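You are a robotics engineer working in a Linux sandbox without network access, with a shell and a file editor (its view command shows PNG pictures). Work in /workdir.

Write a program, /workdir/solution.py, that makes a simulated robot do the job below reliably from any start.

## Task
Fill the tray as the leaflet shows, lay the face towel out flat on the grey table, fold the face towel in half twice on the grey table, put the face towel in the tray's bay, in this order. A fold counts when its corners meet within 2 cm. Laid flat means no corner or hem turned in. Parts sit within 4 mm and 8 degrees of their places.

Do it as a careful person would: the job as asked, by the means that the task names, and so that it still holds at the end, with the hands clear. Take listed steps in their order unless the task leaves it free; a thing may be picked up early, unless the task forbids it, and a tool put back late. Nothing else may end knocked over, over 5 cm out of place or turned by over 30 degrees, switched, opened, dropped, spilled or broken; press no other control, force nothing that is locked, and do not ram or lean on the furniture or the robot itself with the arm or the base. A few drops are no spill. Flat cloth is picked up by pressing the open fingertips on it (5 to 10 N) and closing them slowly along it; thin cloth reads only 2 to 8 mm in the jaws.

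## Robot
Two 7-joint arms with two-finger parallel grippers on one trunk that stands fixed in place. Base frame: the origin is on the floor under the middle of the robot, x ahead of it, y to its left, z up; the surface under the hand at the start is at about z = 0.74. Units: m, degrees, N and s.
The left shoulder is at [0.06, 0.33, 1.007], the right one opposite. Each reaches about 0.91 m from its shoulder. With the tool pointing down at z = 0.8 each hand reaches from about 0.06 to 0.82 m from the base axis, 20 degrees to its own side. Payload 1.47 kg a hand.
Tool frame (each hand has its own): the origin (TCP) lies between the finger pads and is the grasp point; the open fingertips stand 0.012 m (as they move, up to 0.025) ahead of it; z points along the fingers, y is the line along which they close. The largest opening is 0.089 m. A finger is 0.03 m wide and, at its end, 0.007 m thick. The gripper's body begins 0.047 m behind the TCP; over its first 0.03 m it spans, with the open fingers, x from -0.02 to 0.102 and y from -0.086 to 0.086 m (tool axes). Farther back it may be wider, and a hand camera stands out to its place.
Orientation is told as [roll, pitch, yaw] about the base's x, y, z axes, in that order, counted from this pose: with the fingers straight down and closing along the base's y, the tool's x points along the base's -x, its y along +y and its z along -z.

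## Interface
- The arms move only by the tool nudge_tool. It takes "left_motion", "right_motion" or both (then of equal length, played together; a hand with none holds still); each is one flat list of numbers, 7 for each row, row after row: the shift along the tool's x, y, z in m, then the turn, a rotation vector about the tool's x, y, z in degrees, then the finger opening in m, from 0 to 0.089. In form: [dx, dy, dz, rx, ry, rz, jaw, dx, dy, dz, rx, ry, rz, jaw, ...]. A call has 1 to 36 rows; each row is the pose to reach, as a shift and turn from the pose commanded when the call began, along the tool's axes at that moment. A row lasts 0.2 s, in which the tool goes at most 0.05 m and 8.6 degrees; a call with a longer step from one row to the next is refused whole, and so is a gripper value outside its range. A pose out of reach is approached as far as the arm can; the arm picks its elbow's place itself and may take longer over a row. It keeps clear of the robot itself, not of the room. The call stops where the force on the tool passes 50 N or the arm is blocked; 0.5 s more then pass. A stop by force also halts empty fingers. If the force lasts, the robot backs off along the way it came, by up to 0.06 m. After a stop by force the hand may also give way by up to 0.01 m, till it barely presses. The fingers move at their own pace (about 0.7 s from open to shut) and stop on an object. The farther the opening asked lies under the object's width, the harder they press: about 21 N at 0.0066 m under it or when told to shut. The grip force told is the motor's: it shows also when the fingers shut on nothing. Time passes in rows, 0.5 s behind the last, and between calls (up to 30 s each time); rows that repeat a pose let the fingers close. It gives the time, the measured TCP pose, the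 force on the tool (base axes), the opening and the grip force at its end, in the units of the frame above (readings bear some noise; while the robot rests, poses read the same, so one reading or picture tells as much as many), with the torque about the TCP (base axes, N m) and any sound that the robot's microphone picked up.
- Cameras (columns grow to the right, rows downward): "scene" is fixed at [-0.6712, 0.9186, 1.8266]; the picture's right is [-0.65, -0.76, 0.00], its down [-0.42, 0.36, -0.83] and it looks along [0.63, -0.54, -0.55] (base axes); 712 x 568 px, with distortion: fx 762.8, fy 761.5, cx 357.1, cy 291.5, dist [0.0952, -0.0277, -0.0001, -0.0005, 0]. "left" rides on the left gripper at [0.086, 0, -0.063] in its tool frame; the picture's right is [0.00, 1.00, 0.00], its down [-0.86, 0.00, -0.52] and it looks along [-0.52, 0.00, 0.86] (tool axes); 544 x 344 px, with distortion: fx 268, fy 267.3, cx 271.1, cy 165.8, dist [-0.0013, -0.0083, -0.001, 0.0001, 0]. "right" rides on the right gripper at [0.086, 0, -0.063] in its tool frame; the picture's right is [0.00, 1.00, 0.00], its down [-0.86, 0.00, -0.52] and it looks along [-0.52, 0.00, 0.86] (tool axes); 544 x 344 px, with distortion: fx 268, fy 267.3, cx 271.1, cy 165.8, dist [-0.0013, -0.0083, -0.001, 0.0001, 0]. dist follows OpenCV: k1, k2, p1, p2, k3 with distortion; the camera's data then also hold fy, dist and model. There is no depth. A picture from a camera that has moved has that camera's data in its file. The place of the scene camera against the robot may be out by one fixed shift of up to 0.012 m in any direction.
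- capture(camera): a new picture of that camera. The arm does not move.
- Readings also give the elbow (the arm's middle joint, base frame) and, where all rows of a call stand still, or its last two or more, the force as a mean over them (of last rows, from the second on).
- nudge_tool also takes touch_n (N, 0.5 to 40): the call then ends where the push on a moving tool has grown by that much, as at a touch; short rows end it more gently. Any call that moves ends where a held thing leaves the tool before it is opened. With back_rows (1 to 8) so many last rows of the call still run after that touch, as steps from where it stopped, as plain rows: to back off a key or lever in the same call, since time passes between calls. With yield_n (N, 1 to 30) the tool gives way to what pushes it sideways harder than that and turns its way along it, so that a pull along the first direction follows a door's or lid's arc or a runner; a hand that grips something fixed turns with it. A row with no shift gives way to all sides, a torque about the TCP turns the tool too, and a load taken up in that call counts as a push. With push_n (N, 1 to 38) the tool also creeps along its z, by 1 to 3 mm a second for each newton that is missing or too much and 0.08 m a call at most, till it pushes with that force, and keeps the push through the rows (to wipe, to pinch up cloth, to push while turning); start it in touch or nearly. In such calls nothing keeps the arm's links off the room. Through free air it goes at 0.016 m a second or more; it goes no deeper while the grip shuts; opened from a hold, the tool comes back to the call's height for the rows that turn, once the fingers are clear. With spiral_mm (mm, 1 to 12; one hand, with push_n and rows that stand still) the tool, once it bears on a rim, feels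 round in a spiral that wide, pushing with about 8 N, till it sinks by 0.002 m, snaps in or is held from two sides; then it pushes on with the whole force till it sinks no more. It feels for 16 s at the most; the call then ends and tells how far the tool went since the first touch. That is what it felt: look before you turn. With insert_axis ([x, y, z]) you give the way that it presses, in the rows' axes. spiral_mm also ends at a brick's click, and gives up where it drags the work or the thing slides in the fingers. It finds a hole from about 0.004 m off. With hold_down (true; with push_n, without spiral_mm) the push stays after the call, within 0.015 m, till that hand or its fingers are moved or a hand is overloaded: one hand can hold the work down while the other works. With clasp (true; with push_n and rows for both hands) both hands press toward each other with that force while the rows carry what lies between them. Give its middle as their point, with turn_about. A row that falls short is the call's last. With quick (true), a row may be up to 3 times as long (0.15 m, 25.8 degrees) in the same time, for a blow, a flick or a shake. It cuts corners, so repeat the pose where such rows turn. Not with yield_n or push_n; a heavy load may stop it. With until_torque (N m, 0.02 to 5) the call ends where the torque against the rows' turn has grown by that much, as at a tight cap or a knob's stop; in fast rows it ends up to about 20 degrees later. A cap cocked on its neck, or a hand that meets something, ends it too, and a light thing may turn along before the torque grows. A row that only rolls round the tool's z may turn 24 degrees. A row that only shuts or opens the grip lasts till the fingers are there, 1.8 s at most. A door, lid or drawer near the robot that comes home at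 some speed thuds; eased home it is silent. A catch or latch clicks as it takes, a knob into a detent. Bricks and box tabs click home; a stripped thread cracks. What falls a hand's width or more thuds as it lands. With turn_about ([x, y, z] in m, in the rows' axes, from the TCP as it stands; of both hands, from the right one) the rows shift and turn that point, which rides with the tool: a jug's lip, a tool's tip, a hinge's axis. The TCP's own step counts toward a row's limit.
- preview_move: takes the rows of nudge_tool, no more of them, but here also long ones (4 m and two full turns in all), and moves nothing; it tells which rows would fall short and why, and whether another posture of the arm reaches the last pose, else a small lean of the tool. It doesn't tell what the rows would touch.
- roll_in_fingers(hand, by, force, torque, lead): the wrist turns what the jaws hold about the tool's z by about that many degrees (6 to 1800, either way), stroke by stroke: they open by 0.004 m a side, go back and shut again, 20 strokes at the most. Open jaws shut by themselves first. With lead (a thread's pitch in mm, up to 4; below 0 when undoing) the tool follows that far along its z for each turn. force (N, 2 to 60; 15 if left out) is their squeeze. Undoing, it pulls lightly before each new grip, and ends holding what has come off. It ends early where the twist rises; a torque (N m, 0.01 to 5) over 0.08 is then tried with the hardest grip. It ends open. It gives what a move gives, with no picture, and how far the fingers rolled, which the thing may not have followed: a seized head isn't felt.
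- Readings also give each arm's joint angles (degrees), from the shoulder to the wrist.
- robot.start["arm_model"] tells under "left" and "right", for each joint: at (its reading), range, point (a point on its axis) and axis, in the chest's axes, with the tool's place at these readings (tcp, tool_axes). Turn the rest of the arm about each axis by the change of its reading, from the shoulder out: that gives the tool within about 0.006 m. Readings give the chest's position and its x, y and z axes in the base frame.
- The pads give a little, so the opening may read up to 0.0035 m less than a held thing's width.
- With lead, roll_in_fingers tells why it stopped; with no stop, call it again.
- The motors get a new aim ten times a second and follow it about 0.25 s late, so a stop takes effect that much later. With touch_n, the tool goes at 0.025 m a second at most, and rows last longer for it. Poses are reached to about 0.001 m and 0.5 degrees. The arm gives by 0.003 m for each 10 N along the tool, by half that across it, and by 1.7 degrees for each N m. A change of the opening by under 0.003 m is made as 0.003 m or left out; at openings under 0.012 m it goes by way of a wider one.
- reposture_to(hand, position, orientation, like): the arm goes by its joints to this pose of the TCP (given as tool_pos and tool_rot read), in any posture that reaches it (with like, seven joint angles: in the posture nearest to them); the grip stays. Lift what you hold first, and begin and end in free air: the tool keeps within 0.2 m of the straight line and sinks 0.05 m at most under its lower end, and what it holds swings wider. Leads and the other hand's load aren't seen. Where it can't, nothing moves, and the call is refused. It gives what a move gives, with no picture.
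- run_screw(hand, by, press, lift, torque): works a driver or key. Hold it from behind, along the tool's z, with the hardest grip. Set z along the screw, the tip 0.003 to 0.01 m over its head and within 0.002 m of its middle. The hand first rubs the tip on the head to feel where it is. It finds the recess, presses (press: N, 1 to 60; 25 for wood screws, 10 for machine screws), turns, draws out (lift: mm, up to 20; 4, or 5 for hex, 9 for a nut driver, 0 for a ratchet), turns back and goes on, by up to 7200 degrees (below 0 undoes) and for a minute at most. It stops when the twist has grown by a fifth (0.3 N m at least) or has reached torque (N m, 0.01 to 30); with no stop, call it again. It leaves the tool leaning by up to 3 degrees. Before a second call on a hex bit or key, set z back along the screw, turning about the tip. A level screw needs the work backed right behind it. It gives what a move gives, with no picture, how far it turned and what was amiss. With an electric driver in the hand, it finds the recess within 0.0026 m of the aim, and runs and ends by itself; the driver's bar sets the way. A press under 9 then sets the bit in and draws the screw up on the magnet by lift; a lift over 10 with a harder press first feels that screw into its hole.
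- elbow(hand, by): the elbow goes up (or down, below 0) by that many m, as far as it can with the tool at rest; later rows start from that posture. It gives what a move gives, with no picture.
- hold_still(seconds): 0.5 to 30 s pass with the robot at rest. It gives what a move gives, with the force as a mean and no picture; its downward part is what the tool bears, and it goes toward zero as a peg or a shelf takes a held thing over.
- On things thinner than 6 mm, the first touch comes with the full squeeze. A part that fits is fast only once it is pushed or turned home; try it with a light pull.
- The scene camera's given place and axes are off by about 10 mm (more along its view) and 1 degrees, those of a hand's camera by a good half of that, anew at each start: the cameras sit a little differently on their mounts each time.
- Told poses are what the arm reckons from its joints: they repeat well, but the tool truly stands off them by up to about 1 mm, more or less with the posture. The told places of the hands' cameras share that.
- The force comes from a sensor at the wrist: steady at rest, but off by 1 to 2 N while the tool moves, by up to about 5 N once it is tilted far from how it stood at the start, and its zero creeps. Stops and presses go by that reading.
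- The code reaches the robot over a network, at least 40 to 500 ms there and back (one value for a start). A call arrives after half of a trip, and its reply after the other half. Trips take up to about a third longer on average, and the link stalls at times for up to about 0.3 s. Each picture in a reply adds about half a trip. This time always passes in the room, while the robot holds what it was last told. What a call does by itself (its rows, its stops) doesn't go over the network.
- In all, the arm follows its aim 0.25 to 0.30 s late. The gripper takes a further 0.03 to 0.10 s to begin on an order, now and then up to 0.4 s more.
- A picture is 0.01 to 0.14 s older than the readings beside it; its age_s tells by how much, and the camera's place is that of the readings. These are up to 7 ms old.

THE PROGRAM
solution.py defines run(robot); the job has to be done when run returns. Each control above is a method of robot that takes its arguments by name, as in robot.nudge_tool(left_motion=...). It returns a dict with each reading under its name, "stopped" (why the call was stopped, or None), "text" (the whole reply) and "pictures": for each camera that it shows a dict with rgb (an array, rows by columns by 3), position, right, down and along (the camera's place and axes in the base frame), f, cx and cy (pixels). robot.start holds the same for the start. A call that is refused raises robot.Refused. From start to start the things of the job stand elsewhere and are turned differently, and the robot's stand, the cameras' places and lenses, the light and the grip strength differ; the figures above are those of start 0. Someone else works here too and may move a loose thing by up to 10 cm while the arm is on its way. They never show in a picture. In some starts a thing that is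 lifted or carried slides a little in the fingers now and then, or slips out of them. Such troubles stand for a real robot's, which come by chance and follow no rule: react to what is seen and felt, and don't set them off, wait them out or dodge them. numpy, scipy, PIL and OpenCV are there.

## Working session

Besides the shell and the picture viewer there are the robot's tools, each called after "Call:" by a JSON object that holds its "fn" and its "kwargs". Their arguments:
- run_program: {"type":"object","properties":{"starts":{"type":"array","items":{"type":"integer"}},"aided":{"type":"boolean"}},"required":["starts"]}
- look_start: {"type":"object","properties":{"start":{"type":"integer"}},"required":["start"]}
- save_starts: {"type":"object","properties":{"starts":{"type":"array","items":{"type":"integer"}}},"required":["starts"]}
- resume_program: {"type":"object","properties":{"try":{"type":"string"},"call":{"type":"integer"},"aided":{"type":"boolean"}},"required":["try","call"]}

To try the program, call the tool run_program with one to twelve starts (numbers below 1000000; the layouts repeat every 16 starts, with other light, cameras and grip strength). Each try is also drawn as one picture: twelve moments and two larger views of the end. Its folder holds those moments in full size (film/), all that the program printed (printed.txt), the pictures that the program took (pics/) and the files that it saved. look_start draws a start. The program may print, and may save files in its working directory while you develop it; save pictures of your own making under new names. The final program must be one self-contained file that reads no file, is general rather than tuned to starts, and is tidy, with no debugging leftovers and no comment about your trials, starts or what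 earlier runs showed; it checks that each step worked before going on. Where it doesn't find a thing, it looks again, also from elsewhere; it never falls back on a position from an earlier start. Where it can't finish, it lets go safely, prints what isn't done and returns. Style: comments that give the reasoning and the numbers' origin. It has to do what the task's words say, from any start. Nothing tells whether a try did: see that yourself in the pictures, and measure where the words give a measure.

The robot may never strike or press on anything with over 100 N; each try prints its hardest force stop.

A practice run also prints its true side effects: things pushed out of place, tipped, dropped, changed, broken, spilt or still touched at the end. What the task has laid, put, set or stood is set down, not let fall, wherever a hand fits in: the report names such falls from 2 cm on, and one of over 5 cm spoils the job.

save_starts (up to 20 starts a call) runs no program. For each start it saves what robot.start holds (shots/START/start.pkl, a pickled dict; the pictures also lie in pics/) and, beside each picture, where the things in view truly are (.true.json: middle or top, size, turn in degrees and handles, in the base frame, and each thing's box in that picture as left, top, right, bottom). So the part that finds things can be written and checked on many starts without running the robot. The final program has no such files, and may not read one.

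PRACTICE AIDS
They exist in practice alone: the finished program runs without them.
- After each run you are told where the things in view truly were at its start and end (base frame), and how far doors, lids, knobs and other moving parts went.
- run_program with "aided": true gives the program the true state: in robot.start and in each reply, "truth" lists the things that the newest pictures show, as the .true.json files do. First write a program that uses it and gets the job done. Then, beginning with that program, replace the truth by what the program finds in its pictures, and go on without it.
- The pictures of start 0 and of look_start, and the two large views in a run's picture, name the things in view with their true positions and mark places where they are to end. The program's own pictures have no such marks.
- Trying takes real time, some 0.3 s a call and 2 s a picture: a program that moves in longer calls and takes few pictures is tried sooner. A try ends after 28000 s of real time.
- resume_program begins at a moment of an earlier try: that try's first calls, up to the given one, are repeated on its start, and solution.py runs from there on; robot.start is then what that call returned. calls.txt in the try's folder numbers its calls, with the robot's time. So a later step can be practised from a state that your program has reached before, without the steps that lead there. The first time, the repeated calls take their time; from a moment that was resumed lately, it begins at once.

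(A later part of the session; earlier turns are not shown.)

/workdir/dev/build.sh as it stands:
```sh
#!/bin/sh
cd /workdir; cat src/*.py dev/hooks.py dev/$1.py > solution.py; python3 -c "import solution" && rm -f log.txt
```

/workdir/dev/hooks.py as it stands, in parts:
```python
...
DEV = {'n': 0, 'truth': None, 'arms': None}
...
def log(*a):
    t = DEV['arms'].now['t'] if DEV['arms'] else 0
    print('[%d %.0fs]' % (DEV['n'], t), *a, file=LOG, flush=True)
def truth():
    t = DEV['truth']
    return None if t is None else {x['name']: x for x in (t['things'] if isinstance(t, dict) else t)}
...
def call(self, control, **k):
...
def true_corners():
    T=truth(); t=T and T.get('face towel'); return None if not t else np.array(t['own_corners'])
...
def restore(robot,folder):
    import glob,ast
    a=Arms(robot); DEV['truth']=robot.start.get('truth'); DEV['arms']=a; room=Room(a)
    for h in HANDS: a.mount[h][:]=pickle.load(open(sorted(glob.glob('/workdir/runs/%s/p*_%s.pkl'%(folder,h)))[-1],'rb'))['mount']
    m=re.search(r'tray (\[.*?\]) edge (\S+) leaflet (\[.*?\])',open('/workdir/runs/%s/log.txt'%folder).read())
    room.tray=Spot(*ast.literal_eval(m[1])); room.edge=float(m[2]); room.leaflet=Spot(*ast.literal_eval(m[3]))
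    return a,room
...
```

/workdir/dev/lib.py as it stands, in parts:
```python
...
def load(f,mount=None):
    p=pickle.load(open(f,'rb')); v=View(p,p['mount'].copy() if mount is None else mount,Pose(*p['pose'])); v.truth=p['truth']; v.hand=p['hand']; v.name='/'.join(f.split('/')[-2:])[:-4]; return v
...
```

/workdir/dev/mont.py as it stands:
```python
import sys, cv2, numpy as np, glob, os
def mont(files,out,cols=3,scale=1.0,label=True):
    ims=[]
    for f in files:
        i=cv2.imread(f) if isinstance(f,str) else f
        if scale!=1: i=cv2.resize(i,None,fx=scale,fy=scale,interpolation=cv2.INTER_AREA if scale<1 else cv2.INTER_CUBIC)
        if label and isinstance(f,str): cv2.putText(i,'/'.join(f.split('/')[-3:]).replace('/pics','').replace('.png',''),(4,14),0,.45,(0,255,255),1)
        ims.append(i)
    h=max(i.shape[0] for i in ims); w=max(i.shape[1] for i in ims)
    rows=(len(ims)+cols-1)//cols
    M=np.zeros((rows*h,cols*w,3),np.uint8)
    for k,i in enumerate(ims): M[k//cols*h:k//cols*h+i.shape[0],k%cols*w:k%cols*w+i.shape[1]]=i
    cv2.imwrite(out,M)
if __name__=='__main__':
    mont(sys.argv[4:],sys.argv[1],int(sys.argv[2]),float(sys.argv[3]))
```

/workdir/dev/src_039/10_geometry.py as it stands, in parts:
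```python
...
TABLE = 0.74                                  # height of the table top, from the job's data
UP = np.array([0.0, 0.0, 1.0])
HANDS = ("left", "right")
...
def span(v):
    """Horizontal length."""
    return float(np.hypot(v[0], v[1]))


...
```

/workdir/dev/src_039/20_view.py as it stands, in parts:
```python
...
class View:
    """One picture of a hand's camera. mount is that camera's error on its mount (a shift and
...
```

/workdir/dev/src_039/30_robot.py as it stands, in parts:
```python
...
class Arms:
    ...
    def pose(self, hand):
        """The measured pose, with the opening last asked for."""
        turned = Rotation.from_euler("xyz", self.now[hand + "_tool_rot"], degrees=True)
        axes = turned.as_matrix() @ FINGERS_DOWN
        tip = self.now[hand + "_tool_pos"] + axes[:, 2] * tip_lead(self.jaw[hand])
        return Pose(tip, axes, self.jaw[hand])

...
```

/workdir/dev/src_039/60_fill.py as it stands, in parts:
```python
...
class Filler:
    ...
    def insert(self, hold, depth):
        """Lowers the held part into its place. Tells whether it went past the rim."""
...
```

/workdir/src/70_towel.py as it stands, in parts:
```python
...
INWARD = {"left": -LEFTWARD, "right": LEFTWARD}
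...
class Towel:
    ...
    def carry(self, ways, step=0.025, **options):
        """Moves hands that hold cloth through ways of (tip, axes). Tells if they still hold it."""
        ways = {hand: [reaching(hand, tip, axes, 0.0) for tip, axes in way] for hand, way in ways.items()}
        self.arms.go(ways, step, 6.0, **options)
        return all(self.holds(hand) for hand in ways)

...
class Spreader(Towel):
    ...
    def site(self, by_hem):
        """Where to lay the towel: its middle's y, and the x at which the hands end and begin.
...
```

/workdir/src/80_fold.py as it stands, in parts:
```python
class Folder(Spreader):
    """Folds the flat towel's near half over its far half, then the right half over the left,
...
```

```bash
cd /workdir; for s in 608 646; do echo "== $s"; grep -E 'tray|quad|LOOK|stretched|pair|trail' runs/044_start$s/log.txt | cut -c1-200; done
```

```text
== 608
[20 49s] tray [0.395, -0.117, 0.026] edge 0.1934303870450034 leaflet [0.625, 0.167, 4.0] {'soap dish': [0.272, -0.368, 0.74], 'soap': [0.541, -0.296, 0.74], 'foot soak jar': [0.533, -0.431, 0.74], 'li
[26 60s]   quad [0.134, 0.194, 0.234, 0.207] stray 0.0350 share 0.390
[26 60s] LOOK 1 share 0.39 ('open', 0.4, 'sides', [0.073, 0.109, 0.258, 0.223])
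[26 60s] pair 0.94 {'left': ([0.523, 0.206, 0.748], -87), 'right': ([0.327, 0.173, 0.747], 96)}
[26 60s] trail 1.11 ([0.523, 0.206, 0.748], -267)
[40 96s]   quad [0.224, 0.219, 0.318, 0.311] stray 0.0439 share 0.614
[40 96s] LOOK 2 share 0.61 ('open', 0.63, 'sides', [0.277, 0.16, 0.28, 0.294])
[40 96s] pair 0.54 {'left': ([0.42, 0.421, 0.751], -18), 'right': ([0.38, 0.091, 0.752], 200)}
[47 127s]   stretched 0.419 [0.1, -1.3, 0.1] [0.1, 1.5, -0.7] [0.0035, 0.0031] corner0 [-0.0, 6.0, 9.0]
[58 151s]   quad [0.193, 0.193, 0.172, 0.469] stray 0.0825 share 0.456
[58 151s] LOOK 3 share 0.46 ('open', 0.47, 'sides', [0.261, 0.262, 0.258, 0.276])
[58 151s] pair 0.53 {'left': ([0.426, 0.37, 0.751], 269), 'right': ([0.288, 0.179, 0.744], 132)}
[65 177s]   stretched 0.266 [0.1, -2.2, -0.1] [0.0, 2.4, -0.2] [0.0047, 0.0027] corner1 [1.0, -10.0, 5.0]
[76 200s]   quad [0.254, 0.202, 0.303, 0.313] stray 0.0237 share 0.559
[76 200s] LOOK 4 share 0.56 ('open', 0.59, 'sides', [0.296, 0.274, 0.26, 0.285])
[76 200s] pair 0.46 {'left': ([0.286, 0.5, 0.736], -122), 'right': ([0.277, 0.255, 0.748], 145)}
[76 200s] trail 0.64 ([0.286, 0.5, 0.736], -122)
[90 235s]   quad [0.293, 0.254, 0.284, 0.309] stray 0.0092 share 0.913
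[90 235s] LOOK 5 share 0.91 ('open', 0.91, 'sides', [0.291, 0.251, 0.287, 0.289])
[90 235s] pair 0.94 {'left': ([0.395, 0.429, 0.746], -186), 'right': ([0.538, 0.272, 0.75], 239)}
[97 263s]   stretched 0.255 [-0.1, -1.9, -0.2] [0.3, 1.8, -0.4] [0.0039, 0.0027] corner1 [1.0, -0.0, 2.0]
[108 289s]   quad [0.296, 0.3, 0.295, 0.296] stray 0.0125 share 1.001
[108 289s] LOOK 6 share 1.00 ('open', 1.0, 'sides', [0.292, 0.287, 0.294, 0.297])
[108 289s] pair 1.41 {'left': ([0.485, 0.225, 0.75], 219), 'right': ([0.238, 0.247, 0.748], 126)}
[115 320s]   stretched 0.278 [-0.3, -2.4, -0.2] [0.1, 2.4, -0.5] [0.0035, 0.0035] corner3 [1.0, 4.0, 1.0]
[126 345s]   quad [0.298, 0.299, 0.289, 0.293] stray 0.0170 share 0.992
[126 345s] LOOK 7 share 0.99 ('open', 0.99, 'sides', [0.287, 0.293, 0.298, 0.293])
[126 345s] pair 1.35 {'left': ([0.508, 0.508, 0.745], -43), 'right': ([0.509, 0.254, 0.749], 206)}
[133 373s]   stretched 0.284 [-0.1, -2.4, -0.1] [-0.1, 2.3, -0.5] [0.0035, 0.0035] corner2 [0.0, 2.0, 2.0]
[144 399s]   quad [0.307, 0.301, 0.268, 0.297] stray 0.0450 share 0.986
[144 399s] LOOK 8 share 0.99 ('open', 1.0, 'sides', [0.297, 0.29, 0.285, 0.294])
[144 399s] pair 1.45 {'left': ([0.542, 0.496, 0.751], -45), 'right': ([0.54, 0.244, 0.748], 205)}
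[151 426s]   stretched 0.263 [-0.3, -2.3, -0.5] [0.0, 2.3, -0.3] [0.0039, 0.002] corner3 [1.0, 2.0, 1.0]
[162 452s]   quad [0.298, 0.301, 0.283, 0.296] stray 0.0288 share 0.987
[162 452s] LOOK 9 share 0.99 ('open', 1.0, 'sides', [0.283, 0.291, 0.296, 0.294])
[162 452s] pair 1.84 {'left': ([0.538, 0.477, 0.747], -48), 'right': ([0.515, 0.223, 0.749], 219)}
[172 491s]   stretched 0.279 [-0.1, -2.2, -0.4] [-0.1, 2.4, -0.4] [0.0031, 0.0031] corner2 [-0.0, -0.0, 2.0]
== 646
[20 50s] tray [0.596, -0.066, 0.044] edge 0.400272092551522 leaflet [0.803, 0.135, 1.0] {'soap dish': [0.752, -0.361, 0.74], 'soap': [0.71, -0.251, 0.74], 'foot soak jar': [0.648, -0.356, 0.74], 'lip 
[26 61s]   quad [0.263, 0.218, 0.186, 0.126] stray 0.0215 share 0.406
[26 61s] LOOK 1 share 0.41 ('open', 0.41, 'sides', [0.154, 0.12, 0.246, 0.165])
[26 61s] pair 0.75 {'left': ([0.727, 0.335, 0.747], -215), 'right': ([0.539, 0.25, 0.749], 106)}
[26 61s] trail 1.15 ([0.727, 0.335, 0.747], -215)
[40 96s]   quad [0.141, 0.305, 0.15, 0.384] stray 0.0643 share 0.432
[40 96s] LOOK 2 share 0.43 ('open', 0.44, 'sides', [0.247, 0.165, 0.14, 0.283])
[40 96s] pair 1.02 {'left': ([0.548, 0.445, 0.748], -194), 'right': ([0.587, 0.131, 0.748], 203)}
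[47 127s]   stretched 0.412 [0.2, -3.0, 0.0] [0.0, 3.1, -0.9] [0.0036, 0.0031] corner1 [1.0, 1.0, 5.0]
[58 151s]   quad [0.224, 0.119, 0.237, 0.461] stray 0.0860 share 0.534
[58 151s] LOOK 3 share 0.53 ('open', 0.54, 'sides', [0.263, 0.26, 0.286, 0.287])
[58 151s] pair 1.70 {'left': ([0.659, 0.322, 0.746], 269), 'right': ([0.493, 0.139, 0.747], 172)}
[65 180s]   stretched 0.281 [0.1, -3.1, 0.4] [0.0, 3.2, -0.9] [0.0031, 0.0041] corner2 [-0.0, 3.0, 5.0]
[79 212s]   quad [0.267, 0.301, 0.261, 0.297] stray 0.0036 share 0.895
[79 212s] LOOK 4 share 0.89 ('open', 0.9, 'sides', [0.239, 0.297, 0.233, 0.29])
[79 212s] pair 1.88 {'left': ([0.462, 0.412, 0.746], 47), 'right': ([0.459, 0.161, 0.747], 132)}
[86 240s]   stretched 0.286 [0.2, -2.4, 0.1] [0.1, 2.9, -1.4] [0.0036, 0.0041] corner2 [-1.0, 0.0, 1.0]
[100 272s]   quad [0.264, 0.3, 0.266, 0.298] stray 0.0049 share 0.899
[100 272s] LOOK 5 share 0.90 ('open', 0.91, 'sides', [0.237, 0.297, 0.234, 0.29])
[100 272s] pair 1.81 {'left': ([0.468, 0.402, 0.747], 45), 'right': ([0.464, 0.153, 0.749], 130)}
[107 300s]   stretched 0.273 [0.5, -2.7, -0.2] [0.0, 3.0, -0.7] [0.0031, 0.0041] corner2 [0.0, 5.0, 7.0]
[121 332s]   quad [0.272, 0.301, 0.264, 0.297] stray 0.0034 share 0.909
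[121 332s] LOOK 6 share 0.91 ('open', 0.91, 'sides', [0.262, 0.297, 0.235, 0.291])
[121 332s] pair 1.82 {'left': ([0.465, 0.404, 0.746], -140), 'right': ([0.452, 0.154, 0.749], 126)}
[128 358s]   stretched 0.285 [0.4, -2.8, 0.0] [-0.2, 2.8, -0.7] [0.0029, 0.0043] corner2 [-1.0, 5.0, 6.0]
[139 382s]   quad [0.276, 0.301, 0.263, 0.297] stray 0.0055 share 0.913
[139 382s] LOOK 7 share 0.91 ('open', 0.92, 'sides', [0.264, 0.298, 0.234, 0.29])
[139 382s] pair 1.83 {'left': ([0.468, 0.403, 0.746], 43), 'right': ([0.461, 0.151, 0.748], 127)}
[146 409s]   stretched 0.28 [0.5, -2.1, 0.1] [-0.2, 2.6, -1.0] [0.0031, 0.0043] corner2 [0.0, 6.0, 7.0]
[157 434s]   quad [0.295, 0.3, 0.296, 0.298] stray 0.0044 share 1.002
[157 434s] LOOK 8 share 1.00 ('open', 1.0, 'sides', [0.293, 0.299, 0.298, 0.291])
[171 473s] LOOK 9 share 0.51 ('open', 0.51, 'sides', [0.013, 0.298, 0.011, 0.285])
[171 473s]   VERDICT False sides [149.0, 298.0, 149.0, 307.0] stray 7 top 11 bare 0.00 heaped 0.00 over 18 large -2.6
[184 504s] LOOK 10 share 0.27 ('open', 0.27, 'sides', [0.017, 0.033, 0.012, 0.017])
[184 504s]   VERDICT True sides [157.0, 156.0, 155.0, 148.0] stray 6 top 21 bare 0.03 heaped 0.00 over 1 large -3.2
[198 538s] LOOK 11 share 0.28 ('open', 0.27, 'sides', [0.016, 0.035, 0.011, 0.016])
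[198 538s]   VERDICT False sides [154.0, 158.0, 162.0, 153.0] stray 8 top 21 bare 0.25 heaped 0.01 over 0 large 1.8
```

```bash
cd /workdir; cat dev/looks.py; python3 dev/looks.py 5 0.8 044_start608 044_start646; ls tmp | head -50
```

```text
import sys,glob,cv2,re
sys.path.insert(0,'/workdir/dev')
from mont import mont
fs=[f for a in sys.argv[3:] for f in sorted(glob.glob('runs/'+a+'/look*.png') if '/' not in a else glob.glob('runs/'+a+'.png'))]
mont([cv2.imread(f) for f in fs],'tmp/m.png',int(sys.argv[1]),float(sys.argv[2]))
counter
dry.py
hand.png
joints.txt
leaf.png
list
log.txt
m.png
mounts010.pkl
rec.pkl
sc0.png
sc1.png
sc2.png
sc3.png
t1.py
t2.py
t3.py
t4.py
t5.py
t6.py
```

View /workdir/tmp/m.png

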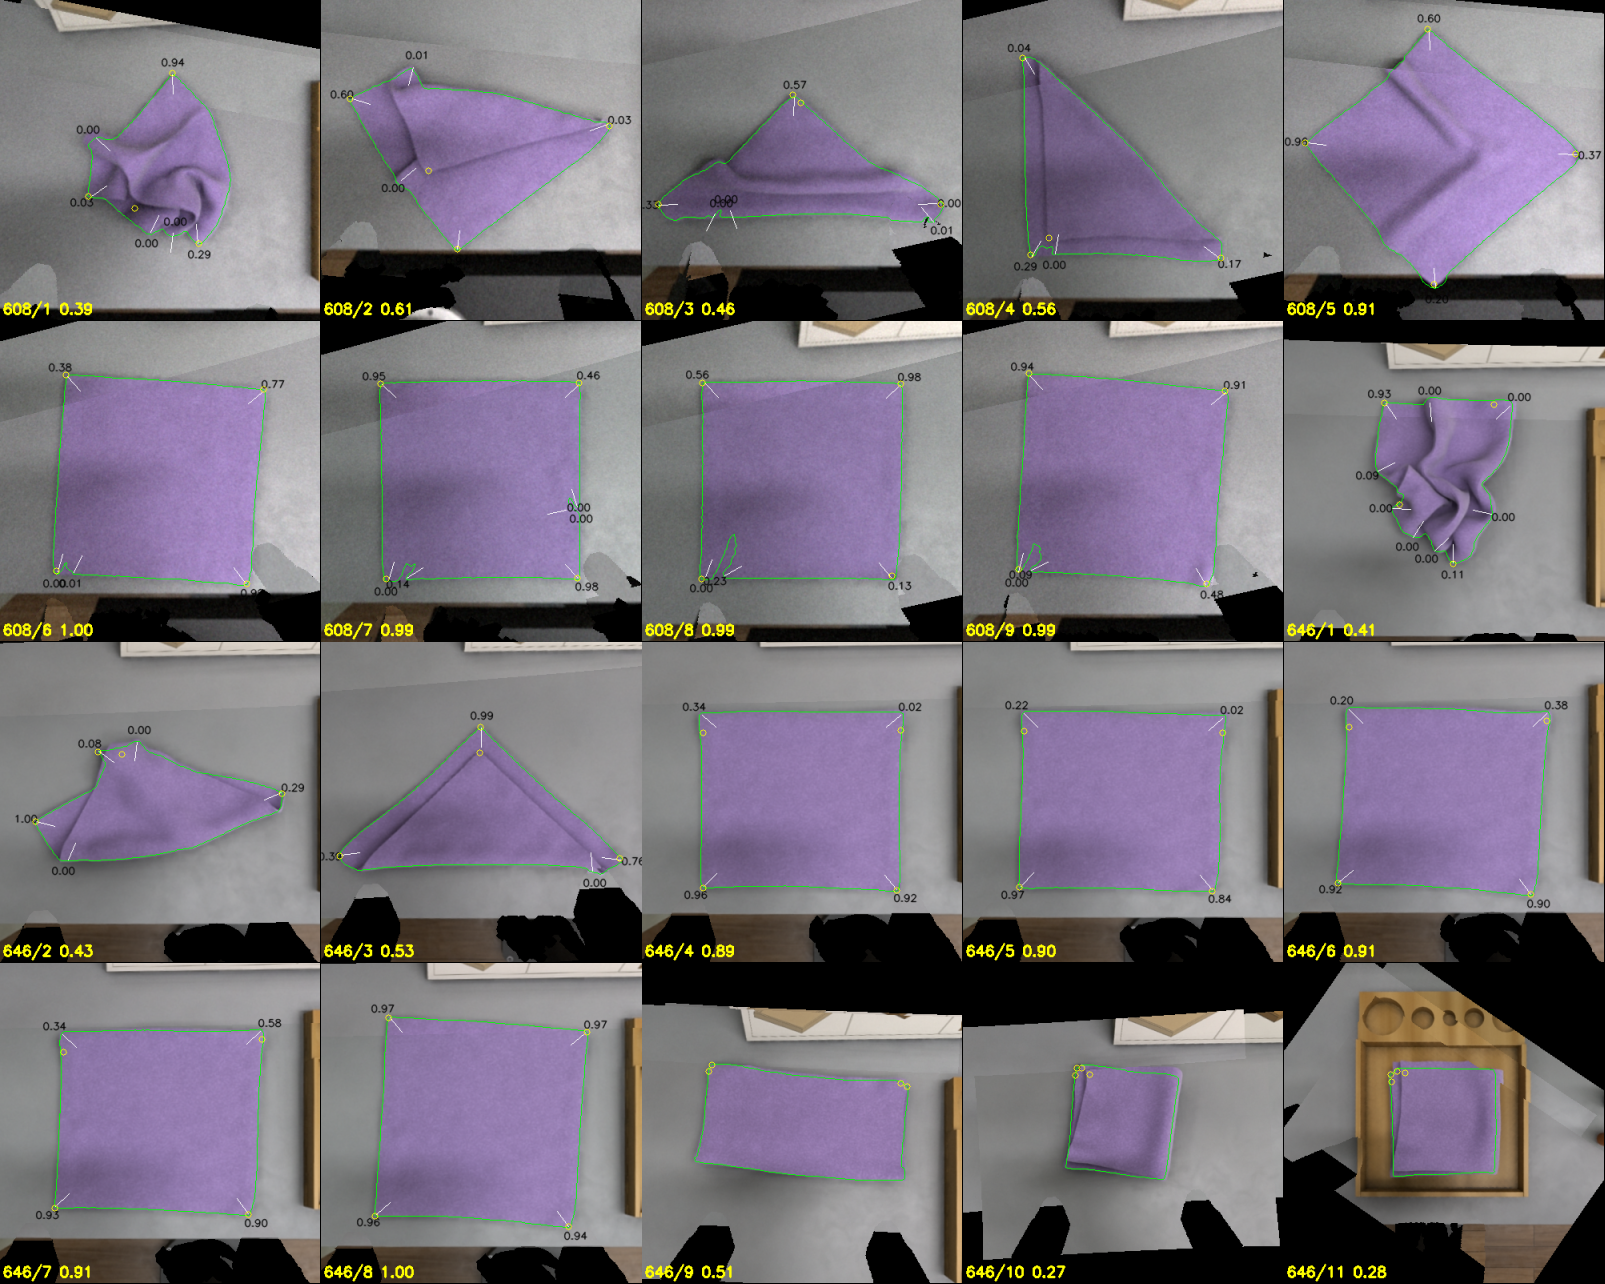

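```bash
cd /workdir; cat dev/h2.py dev/load.py dev/mont.py; ls runs/044_start608 | head -60; sed -n '/^86 /,/^93 /p' runs/044_start646/joints.txt; sed -n '/^146 /,/^151 /p' runs/044_start646/joints.txt
```

```text
mm=lambda v:np.round(np.asarray(v)*1e3).astype(int).tolist()
def low(a,tag):
    C=true_corners(); t=(a.pose('left').tip+a.pose('right').tip)/2; k=DEV.setdefault('lowk',np.argsort(C[:,2])[:2]); T=truth()['face towel']
    log(tag,'hand',mm(t-UP*TABLE),'low',[mm(C[i]-[t[0],t[1],TABLE]) for i in k],'open',T['lies_open'])
def run(robot):
    a,room=restore(robot,'040_start497'); F=Folder(room); v=counter(); a.shut.update(left=True,right=True); a.jaw.update(left=0.,right=0.)
    axes={h:a.pose(h).axes for h in HANDS}; width=span(a.pose('left').tip-a.pose('right').tip)-.006; y,near,far=F.site(); far=near+.315
    def to(pts,step=.02):
        F.carry({h:[(np.array([x,y,TABLE+z])-INWARD[h]*width/2,axes[h]) for x,z in pts] for h in HANDS},step); low(a,'at')
    low(a,'begin')
    for drop,step in ((.05,.025),(.04,.018),(.06,.035),(.05,.025)):
        to([(far,.35)],.025); to([(far,.325)],.006)
        to([(far-drop,.29),(far-drop-.025,.265),(near+.04,.035),(near,.012)],step)
        to([(near+.05,.15),(near+.1,.35)],.03)
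    print(re.sub(r'(?m)^\[.*?\] *','',open('log.txt').read()))
import sys,glob,pickle,re,numpy as np
sys.path[:0]=['/workdir','/workdir/dev']
import solution as S
S.log=lambda *a:None
def views_at(d,n,count=3):
    fs=[f for f in sorted(glob.glob(d+'/p*_left.pkl')) if int(f.split('/p')[-1].split('_')[0])<=n][-count:]
    ps=[pickle.load(open(f,'rb')) for f in fs]
    return [S.View(p,p['mount'],None) for p in ps],(ps[-1]['truth'] or {}).get('face towel')
def looks(run):
    for d in sorted(glob.glob('/workdir/runs/%s_start*'%run)):
        for m in re.finditer(r'\[(\d+) \d+s\] LOOK (\d+) share (\S+)',open(d+'/log.txt').read()):
            yield d,int(m[1]),int(m[2]),float(m[3])
import sys, cv2, numpy as np, glob, os
def mont(files,out,cols=3,scale=1.0,label=True):
    ims=[]
    for f in files:
        i=cv2.imread(f) if isinstance(f,str) else f
        if scale!=1: i=cv2.resize(i,None,fx=scale,fy=scale,interpolation=cv2.INTER_AREA if scale<1 else cv2.INTER_CUBIC)
        if label and isinstance(f,str): cv2.putText(i,'/'.join(f.split('/')[-3:]).replace('/pics','').replace('.png',''),(4,14),0,.45,(0,255,255),1)
        ims.append(i)
    h=max(i.shape[0] for i in ims); w=max(i.shape[1] for i in ims)
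    rows=(len(ims)+cols-1)//cols
    M=np.zeros((rows*h,cols*w,3),np.uint8)
    for k,i in enumerate(ims): M[k//cols*h:k//cols*h+i.shape[0],k%cols*w:k%cols*w+i.shape[1]]=i
    cv2.imwrite(out,M)
if __name__=='__main__':
    mont(sys.argv[4:],sys.argv[1],int(sys.argv[2]),float(sys.argv[3]))
calls.txt
film
film.png
joints.txt
log.txt
look01.png
look02.png
look03.png
look04.png
look05.png
look06.png
look07.png
look08.png
look09.png
p002_left.pkl
p003_right.pkl
p005_left.pkl
p006_right.pkl
p009_left.pkl
p011_left.pkl
p013_left.pkl
p016_right.pkl
p018_right.pkl
p020_right.pkl
p022_left.pkl
p024_left.pkl
p026_left.pkl
p036_left.pkl
p038_left.pkl
p040_left.pkl
p054_left.pkl
p056_left.pkl
p058_left.pkl
p072_left.pkl
p074_left.pkl
p076_left.pkl
p086_left.pkl
p088_left.pkl
p090_left.pkl
p104_left.pkl
p106_left.pkl
p108_left.pkl
p122_left.pkl
p124_left.pkl
p126_left.pkl
p140_left.pkl
p142_left.pkl
p144_left.pkl
p158_left.pkl
p160_left.pkl
p162_left.pkl
pics
printed.txt
solution.py
vertices.txt
86 [7.8, 30.6, -48.5, 61.0, 40.1, 107.9, -119.9] [11.7, 45.2, 53.6, 50.8, -22.9, 71.9, 137.9] [0.6006, 0.4531, 1.1096] [0.5972, 0.148, 1.1082]
87 [2.2, 44.1, -38.9, 46.7, 54.1, 76.3, -122.7] [6.9, 62.4, 54.4, 48.1, -31.0, 22.6, 115.6] [0.7923, 0.4343, 1.1109] [0.7915, 0.1282, 1.1006]
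88 [4.8, 45.2, -42.7, 49.8, 57.1, 75.7, -124.5] [6.5, 63.8, 54.4, 49.2, -30.4, 22.1, 114.5] [0.7936, 0.4341, 1.0866] [0.7915, 0.1296, 1.076]
89 [27.2, 23.3, -50.3, 131.5, 47.7, 53.1, -148.0] [6.4, 45.9, 43.4, 106.4, -31.3, 27.2, 153.1] [0.4586, 0.4333, 0.7761] [0.4599, 0.1374, 0.7765]
90 [27.3, 23.2, -50.4, 131.5, 47.4, 53.1, -147.8] [6.5, 46.0, 43.2, 106.5, -31.4, 27.0, 153.1] [0.4583, 0.4334, 0.7767] [0.4594, 0.1368, 0.7751]
91 [35.8, -2.6, -59.8, 134.2, 19.1, 56.9, -125.7] [-1.3, 34.2, 54.7, 109.1, -23.0, 36.5, 151.4] [0.4388, 0.4337, 0.8772] [0.4391, 0.1365, 0.8774]
92 [21.8, -8.7, -22.7, 136.2, -7.7, 20.9, 5.8] [-126.9, 79.1, 136.3, 145.4, -67.5, 86.8, 51.4] [0.5803, 0.3366, 0.9812] [0.3952, -0.4814, 1.0445]
93 [21.8, -8.7, -22.7, 136.3, -7.7, 20.9, 5.7] [-111.6, 61.3, 124.5, 117.8, -47.8, 102.4, 44.6] [0.5801, 0.3368, 0.9812] [0.406, -0.4883, 1.0517]
146 [5.0, 28.1, -41.5, 62.4, 36.0, 105.4, -118.0] [-120.6, -45.0, 127.9, 48.7, 56.6, 80.9, 110.9] [0.6005, 0.4501, 1.1096] [0.5981, 0.1508, 1.1068]
147 [-0.1, 42.8, -32.3, 46.9, 49.1, 74.8, -121.4] [-133.8, -58.3, 137.1, 44.3, 88.4, 38.4, 71.2] [0.792, 0.4316, 1.1104] [0.7901, 0.1318, 1.0998]
148 [1.9, 44.0, -35.0, 49.3, 51.1, 74.0, -122.6] [-134.4, -60.6, 136.3, 42.7, 87.2, 40.3, 73.4] [0.7944, 0.4305, 1.0858] [0.7917, 0.1331, 1.0756]
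149 [18.4, 20.0, -40.7, 131.9, 43.4, 49.9, -145.1] [-95.1, -47.0, 134.3, 101.7, 69.5, 46.3, 91.2] [0.4601, 0.4311, 0.775] [0.4613, 0.1414, 0.7746]
150 [18.5, 20.1, -40.7, 131.9, 43.4, 49.9, -145.0] [-95.1, -47.0, 134.3, 101.6, 69.5, 46.4, 91.3] [0.46, 0.4311, 0.7749] [0.4612, 0.1416, 0.7746]
151 [25.5, -2.1, -49.2, 134.3, 20.1, 57.1, -126.2] [-85.7, -35.2, 124.7, 104.9, 57.3, 51.5, 101.2] [0.4395, 0.4307, 0.8774] [0.4407, 0.1418, 0.8774]
```

```bash
cd /workdir; cat > dev/h3.py <<'EOF'
mm=lambda v:np.round(np.asarray(v)*1e3).astype(int).tolist()
def low(a,tag):
    C=true_corners(); t=(a.pose('left').tip+a.pose('right').tip)/2; k=DEV.setdefault('lowk',np.argsort(C[:,2])[:2]); T=truth()['face towel']
    log(tag,'hand',mm(t-UP*TABLE),'low',[mm(C[i]-[0,t[1],TABLE]) for i in k],'open',T['lies_open'])
def run(robot):
    a,room=restore(robot,'044_start646'); F=Folder(room); a.shut.update(left=True,right=True); a.jaw.update(left=0.,right=0.)
    axes={h:a.pose(h).axes for h in HANDS}; width=span(a.pose('left').tip-a.pose('right').tip)-.006; y,near,far=F.site(True)
    def to(pts,step=.02):
        F.carry({h:[(np.array([x,y,TABLE+z])-INWARD[h]*width/2,axes[h]) for x,z in pts] for h in HANDS},step); low(a,'at')
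    low(a,'begin'); log(y,near,far)
    to([(far,.35)],.022); to([(far,.325)],.006); a.call('capture',camera='scene')
    for p in [(far-.022,.308),(far-.045,.29),(far-.07,.265)]: to([p],.018)
    to([(near+.04,.035),(near,.012)],.018)
    to([(near+.05,.15),(near+.1,.35)],.03)
    for far,drop,step in ((far,.045,.018),(far-.02,.045,.018),(far-.02,.025,.018),(far,.045,.03),(far-.02,.03,.008)):
        log('variant',far,drop,step)
        to([(far,.35)],.022); to([(far,.325)],.006)
        to([(far-drop,.29),(far-drop-.025,.265),(near+.04,.035),(near,.012)],step)
        to([(near+.05,.15),(near+.1,.35)],.03)
    print(re.sub(r'(?m)^\[.*?\] *','',open('log.txt').read()))
EOF
sh dev/build.sh h3; head -3 runs/044_start646/calls.txt; sed -n 85,88p runs/044_start646/calls.txt | cut -c1-200
```

```text
1 6.7 s nudge_tool
2 6.9 s capture
3 7.4 s capture
85 236.7 s nudge_tool
86 240.5 s nudge_tool
87 243.4 s nudge_tool
88 245.1 s nudge_tool
```

```bash
cd /workdir; cat > tmp/v1.py <<'EOF'
import sys; sys.path.insert(0,'/workdir/dev')
from load import *
import cv2
from mont import mont
ims=[]
for n in (140,142,144):
    p=pickle.load(open('/workdir/runs/044_start608/p%03d_left.pkl'%n,'rb')); v=S.View(p,p['mount'],None)
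    im=np.ascontiguousarray(p['rgb'][...,::-1]).copy(); 
    cs=cv2.findContours(np.uint8(v.hidden),cv2.RETR_LIST,cv2.CHAIN_APPROX_NONE)[0]; cv2.drawContours(im,cs,-1,(0,255,0),1); ims.append(im)
mont(ims,'/workdir/tmp/m.png',3,1.0)
EOF
cd tmp; python3 v1.py
```

```text
(no output)
```

View /workdir/tmp/m.png

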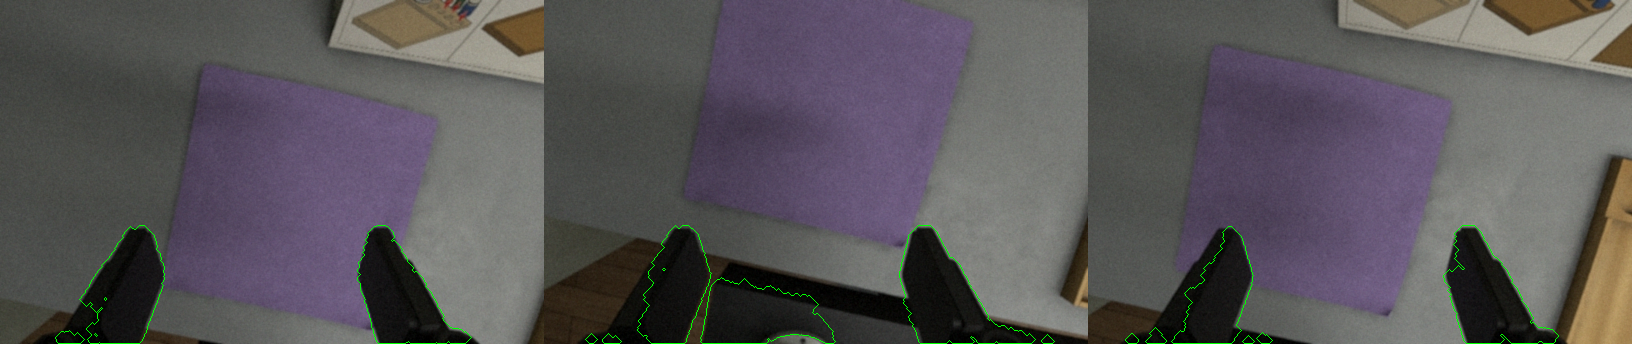

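Call:
{"fn": "resume_program", "kwargs": {"try": "044_start646", "call": 86, "aided": true}}

```text
start 646: the program ran to its end; ended at 336 s after 29 calls; force stops 0; side effects: gt towel is still touched; picture: runs/045_start646/film.png
truly, at the start (base frame, m): small soap dish middle [0.75, -0.361, 0.751], turned -162.0 degrees; bath foam bottle middle [0.88, -0.253, 0.782], turned 1.0 degrees; lip balm stick middle [0.53, -0.309, 0.771], turned -5.0 degrees; body oil bottle middle [0.587, -0.323, 0.776], turned -175.0 degrees; foot soak jar middle [0.646, -0.356, 0.766], turned 121.0 degrees; round guest soap middle [0.709, -0.251, 0.751], turned 60.0 degrees; face towel middle [0.633, 0.264, 0.757], its own corners [[0.599, 0.331, 0.743], [0.51, 0.251, 0.743], [0.748, 0.189, 0.743], [0.751, 0.354, 0.745]], 41% lying open; grey table top [0.77, 0.159, 0.74], turned 90.0 degrees; tray's bay top [0.561, -0.066, 0.746], turned 90.0 degrees; guest tray middle [0.595, -0.066, 0.751], turned -90.0 degrees
truly, at the end (base frame, m): small soap dish middle [0.75, -0.361, 0.751], turned -162.0 degrees; bath foam bottle middle [0.88, -0.253, 0.782], turned 1.0 degrees; lip balm stick middle [0.53, -0.309, 0.771], turned -5.0 degrees; body oil bottle middle [0.587, -0.323, 0.776], turned -175.0 degrees; foot soak jar middle [0.646, -0.356, 0.766], turned 121.0 degrees; round guest soap middle [0.709, -0.251, 0.751], turned 60.0 degrees; face towel middle [0.561, 0.284, 0.944], its own corners [[0.537, 0.14, 0.804], [0.531, 0.427, 0.804], [0.56, 0.426, 1.088], [0.558, 0.145, 1.097]], 12% lying open; grey table top [0.77, 0.159, 0.74], turned 90.0 degrees; tray's bay top [0.561, -0.066, 0.746], turned 90.0 degrees; guest tray middle [0.595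, -0.066, 0.751], turned -90.0 degrees; leaflet middle [0.9, 0.139, 0.873], turned -89.0 degrees
begin hand [600, 302, 347] low [[584, 132, 62], [580, -159, 69]] open 0.06
0.287 0.460272092551522 0.8043349946481705
at hand [804, 286, 350] low [[795, 128, 63], [796, -159, 75]] open 0.1
at hand [805, 287, 326] low [[794, 129, 37], [788, -161, 52]] open 0.1
at hand [783, 287, 308] low [[745, 130, 23], [744, -161, 36]] open 0.12
at hand [759, 287, 290] low [[744, 128, 5], [714, -152, 19]] open 0.1
at hand [735, 287, 265] low [[754, 136, 3], [743, -160, 5]] open 0.17
at hand [459, 287, 14] low [[683, 131, 3], [678, -166, 5]] open 0.86
at hand [562, 287, 348] low [[563, 133, 61], [565, -158, 69]] open 0.11
variant 0.8043349946481705 0.045 0.018
at hand [804, 288, 350] low [[803, 130, 62], [798, -162, 77]] open 0.09
at hand [805, 287, 325] low [[801, 129, 37], [791, -162, 54]] open 0.1
at hand [460, 286, 15] low [[680, 133, 3], [703, -164, 3]] open 0.86
at hand [561, 287, 349] low [[525, 136, 66], [527, -154, 73]] open 0.11
variant 0.7843349946481705 0.045 0.018
at hand [784, 287, 350] low [[778, 127, 62], [774, -158, 76]] open 0.11
at hand [784, 287, 324] low [[770, 129, 36], [765, -162, 53]] open 0.08
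at hand [460, 288, 14] low [[682, 132, 3], [703, -165, 3]] open 0.87
at hand [561, 288, 348] low [[554, 137, 61], [554, -157, 68]] open 0.08
variant 0.7843349946481705 0.025 0.018
at hand [784, 288, 351] low [[786, 129, 60], [774, -160, 77]] open 0.11
at hand [785, 287, 324] low [[765, 134, 36], [762, -158, 49]] open 0.09
at hand [460, 288, 13] low [[745, 135, 4], [735, -164, 3]] open 0.97
at hand [560, 288, 349] low [[549, 138, 62], [554, -157, 68]] open 0.08
variant 0.8043349946481705 0.045 0.03
at hand [804, 288, 350] low [[814, 134, 60], [812, -161, 74]] open 0.14
at hand [805, 286, 325] low [[792, 132, 36], [785, -160, 51]] open 0.09
at hand [459, 288, 13] low [[743, 142, 3], [740, -157, 3]] open 0.98
at hand [560, 286, 349] low [[546, 138, 61], [544, -156, 69]] open 0.09
variant 0.7843349946481705 0.03 0.008
at hand [784, 287, 350] low [[772, 146, 61], [768, -143, 61]] open 0.11
at hand [784, 287, 325] low [[765, 146, 37], [760, -145, 37]] open 0.11
at hand [460, 287, 13] low [[743, 147, 3], [744, -152, 3]] open 0.99
at hand [560, 287, 350] low [[536, 143, 63], [540, -148, 63]] open 0.11
```

```bash
cd /workdir; cat > dev/h3.py <<'EOF'
mm=lambda v:np.round(np.asarray(v)*1e3).astype(int).tolist()
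def low(a,tag):
    C=true_corners(); t=(a.pose('left').tip+a.pose('right').tip)/2; k=DEV.setdefault('lowk',np.argsort(C[:,2])[:2]); T=truth()['face towel']
    log(tag,'hand',mm(t-UP*TABLE),'low',[mm(C[i]-[t[0],t[1],TABLE]) for i in k],'open',T['lies_open'])
def run(robot):
    a,room=restore(robot,'044_start%d'%START); F=Folder(room); a.shut.update(left=True,right=True); a.jaw.update(left=0.,right=0.)
    axes={h:a.pose(h).axes for h in HANDS}; width=span(a.pose('left').tip-a.pose('right').tip)-.006; y,near,far=F.site(True)
    def to(pts,step=.02,say=True):
        F.carry({h:[(np.array([x,y,TABLE+z])-INWARD[h]*width/2,axes[h]) for x,z in pts] for h in HANDS},step)
        if say: low(a,'at')
    low(a,'begin'); log(y,near,far)
    for top,step in ((.315,.03),(.315,.04),(.305,.03),(.315,.03),(.315,.04),(.305,.03),(.305,.022),(.305,.012)):
        log('variant',top,step)
        to([(far,.35)],.022,False); to([(far,top)],.007)
        to([(near+.035,.03),(near,.012)],step)
        to([(near+.05,.15),(near+.12,.35)],.03,False)
    print(re.sub(r'(?m)^\[.*?\] *','',open('log.txt').read()))
EOF
sh dev/build.sh h3; grep stretched runs/044_start608/log.txt runs/044_start780/log.txt | cut -c1-80
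```

```text
runs/044_start608/log.txt:[47 127s]   stretched 0.419 [0.1, -1.3, 0.1] [0.1, 1.5
runs/044_start608/log.txt:[65 177s]   stretched 0.266 [0.1, -2.2, -0.1] [0.0, 2.
runs/044_start608/log.txt:[97 263s]   stretched 0.255 [-0.1, -1.9, -0.2] [0.3, 1
runs/044_start608/log.txt:[115 320s]   stretched 0.278 [-0.3, -2.4, -0.2] [0.1, 
runs/044_start608/log.txt:[133 373s]   stretched 0.284 [-0.1, -2.4, -0.1] [-0.1,
runs/044_start608/log.txt:[151 426s]   stretched 0.263 [-0.3, -2.3, -0.5] [0.0, 
runs/044_start608/log.txt:[172 491s]   stretched 0.279 [-0.1, -2.2, -0.4] [-0.1,
runs/044_start780/log.txt:[47 116s]   stretched 0.276 [-0.2, -0.4, -0.2] [-0.6, 
runs/044_start780/log.txt:[126 310s]   stretched 0.42 [-0.2, -0.2, -0.1] [-0.3, 
runs/044_start780/log.txt:[158 396s]   stretched 0.294 [-0.2, -2.8, 0.1] [-0.2, 
runs/044_start780/log.txt:[179 454s]   stretched 0.297 [-0.2, -2.3, 0.1] [-0.5, 
```

Call:
{"fn": "resume_program", "kwargs": {"try": "044_start646", "call": 86, "aided": true}}

```text
start 646: the program ran to its end; ended at 347 s after 33 calls; force stops 0; side effects: gt towel is still touched; picture: runs/046_start646/film.png
truly, at the start (base frame, m): small soap dish middle [0.75, -0.361, 0.751], turned -162.0 degrees; bath foam bottle middle [0.88, -0.253, 0.782], turned 1.0 degrees; lip balm stick middle [0.53, -0.309, 0.771], turned -5.0 degrees; body oil bottle middle [0.587, -0.323, 0.776], turned -175.0 degrees; foot soak jar middle [0.646, -0.356, 0.766], turned 121.0 degrees; round guest soap middle [0.709, -0.251, 0.751], turned 60.0 degrees; face towel middle [0.633, 0.264, 0.757], its own corners [[0.599, 0.331, 0.743], [0.51, 0.251, 0.743], [0.748, 0.189, 0.743], [0.751, 0.354, 0.745]], 41% lying open; grey table top [0.77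, 0.159, 0.74], turned 90.0 degrees; tray's bay top [0.561, -0.066, 0.746], turned 90.0 degrees; guest tray middle [0.595, -0.066, 0.751], turned -90.0 degrees
truly, at the end (base frame, m): small soap dish middle [0.75, -0.361, 0.751], turned -162.0 degrees; bath foam bottle middle [0.88, -0.253, 0.782], turned 1.0 degrees; lip balm stick middle [0.53, -0.309, 0.771], turned -5.0 degrees; body oil bottle middle [0.587, -0.323, 0.776], turned -175.0 degrees; foot soak jar middle [0.646, -0.356, 0.766], turned 121.0 degrees; round guest soap middle [0.709, -0.251, 0.751], turned 60.0 degrees; face towel middle [0.582, 0.285, 0.943], its own corners [[0.561, 0.14, 0.801], [0.565, 0.434, 0.803], [0.58, 0.427, 1.088], [0.578, 0.145, 1.095]], 11% lying open; grey table top [0.77, 0.159, 0.74], turned 90.0 degrees; tray's bay top [0.561, -0.066, 0.746], turned 90.0 degrees; guest tray middle [0.595, -0.066, 0.751], turned -90.0 degrees; leaflet middle [0.9, 0.139, 0.873], turned -89.0 degrees
begin hand [600, 302, 347] low [[-16, 132, 62], [-20, -159, 69]] open 0.06
0.287 0.460272092551522 0.8043349946481705
variant 0.315 0.03
at hand [805, 287, 316] low [[-19, 130, 29], [-18, -161, 41]] open 0.08
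at hand [460, 288, 14] low [[283, 127, 10], [271, -170, 3]] open 0.97
variant 0.315 0.04
at hand [804, 287, 315] low [[-9, 133, 27], [-19, -160, 42]] open 0.08
at hand [461, 288, 14] low [[282, 129, 10], [271, -168, 3]] open 0.97
variant 0.305 0.03
at hand [805, 287, 305] low [[-27, 128, 19], [-35, -159, 35]] open 0.1
at hand [461, 287, 13] low [[284, 132, 4], [272, -167, 3]] open 0.97
variant 0.315 0.03
at hand [804, 287, 315] low [[-9, 132, 25], [-17, -162, 41]] open 0.09
at hand [460, 288, 13] low [[285, 135, 5], [278, -163, 3]] open 0.98
variant 0.315 0.04
at hand [803, 287, 315] low [[-17, 132, 26], [-16, -159, 40]] open 0.1
at hand [460, 287, 13] low [[283, 147, 4], [283, -151, 3]] open 0.98
variant 0.305 0.03
at hand [805, 287, 305] low [[-21, 148, 17], [-31, -144, 18]] open 0.14
at hand [459, 286, 14] low [[284, 147, 4], [285, -151, 3]] open 0.98
variant 0.305 0.022
at hand [804, 288, 305] low [[-16, 146, 16], [-21, -148, 17]] open 0.11
at hand [460, 286, 12] low [[284, 146, 4], [284, -153, 3]] open 0.97
variant 0.305 0.012
at hand [805, 286, 305] low [[-25, 149, 19], [-22, -144, 17]] open 0.12
at hand [460, 287, 13] low [[283, 148, 4], [284, -151, 3]] open 0.98
```

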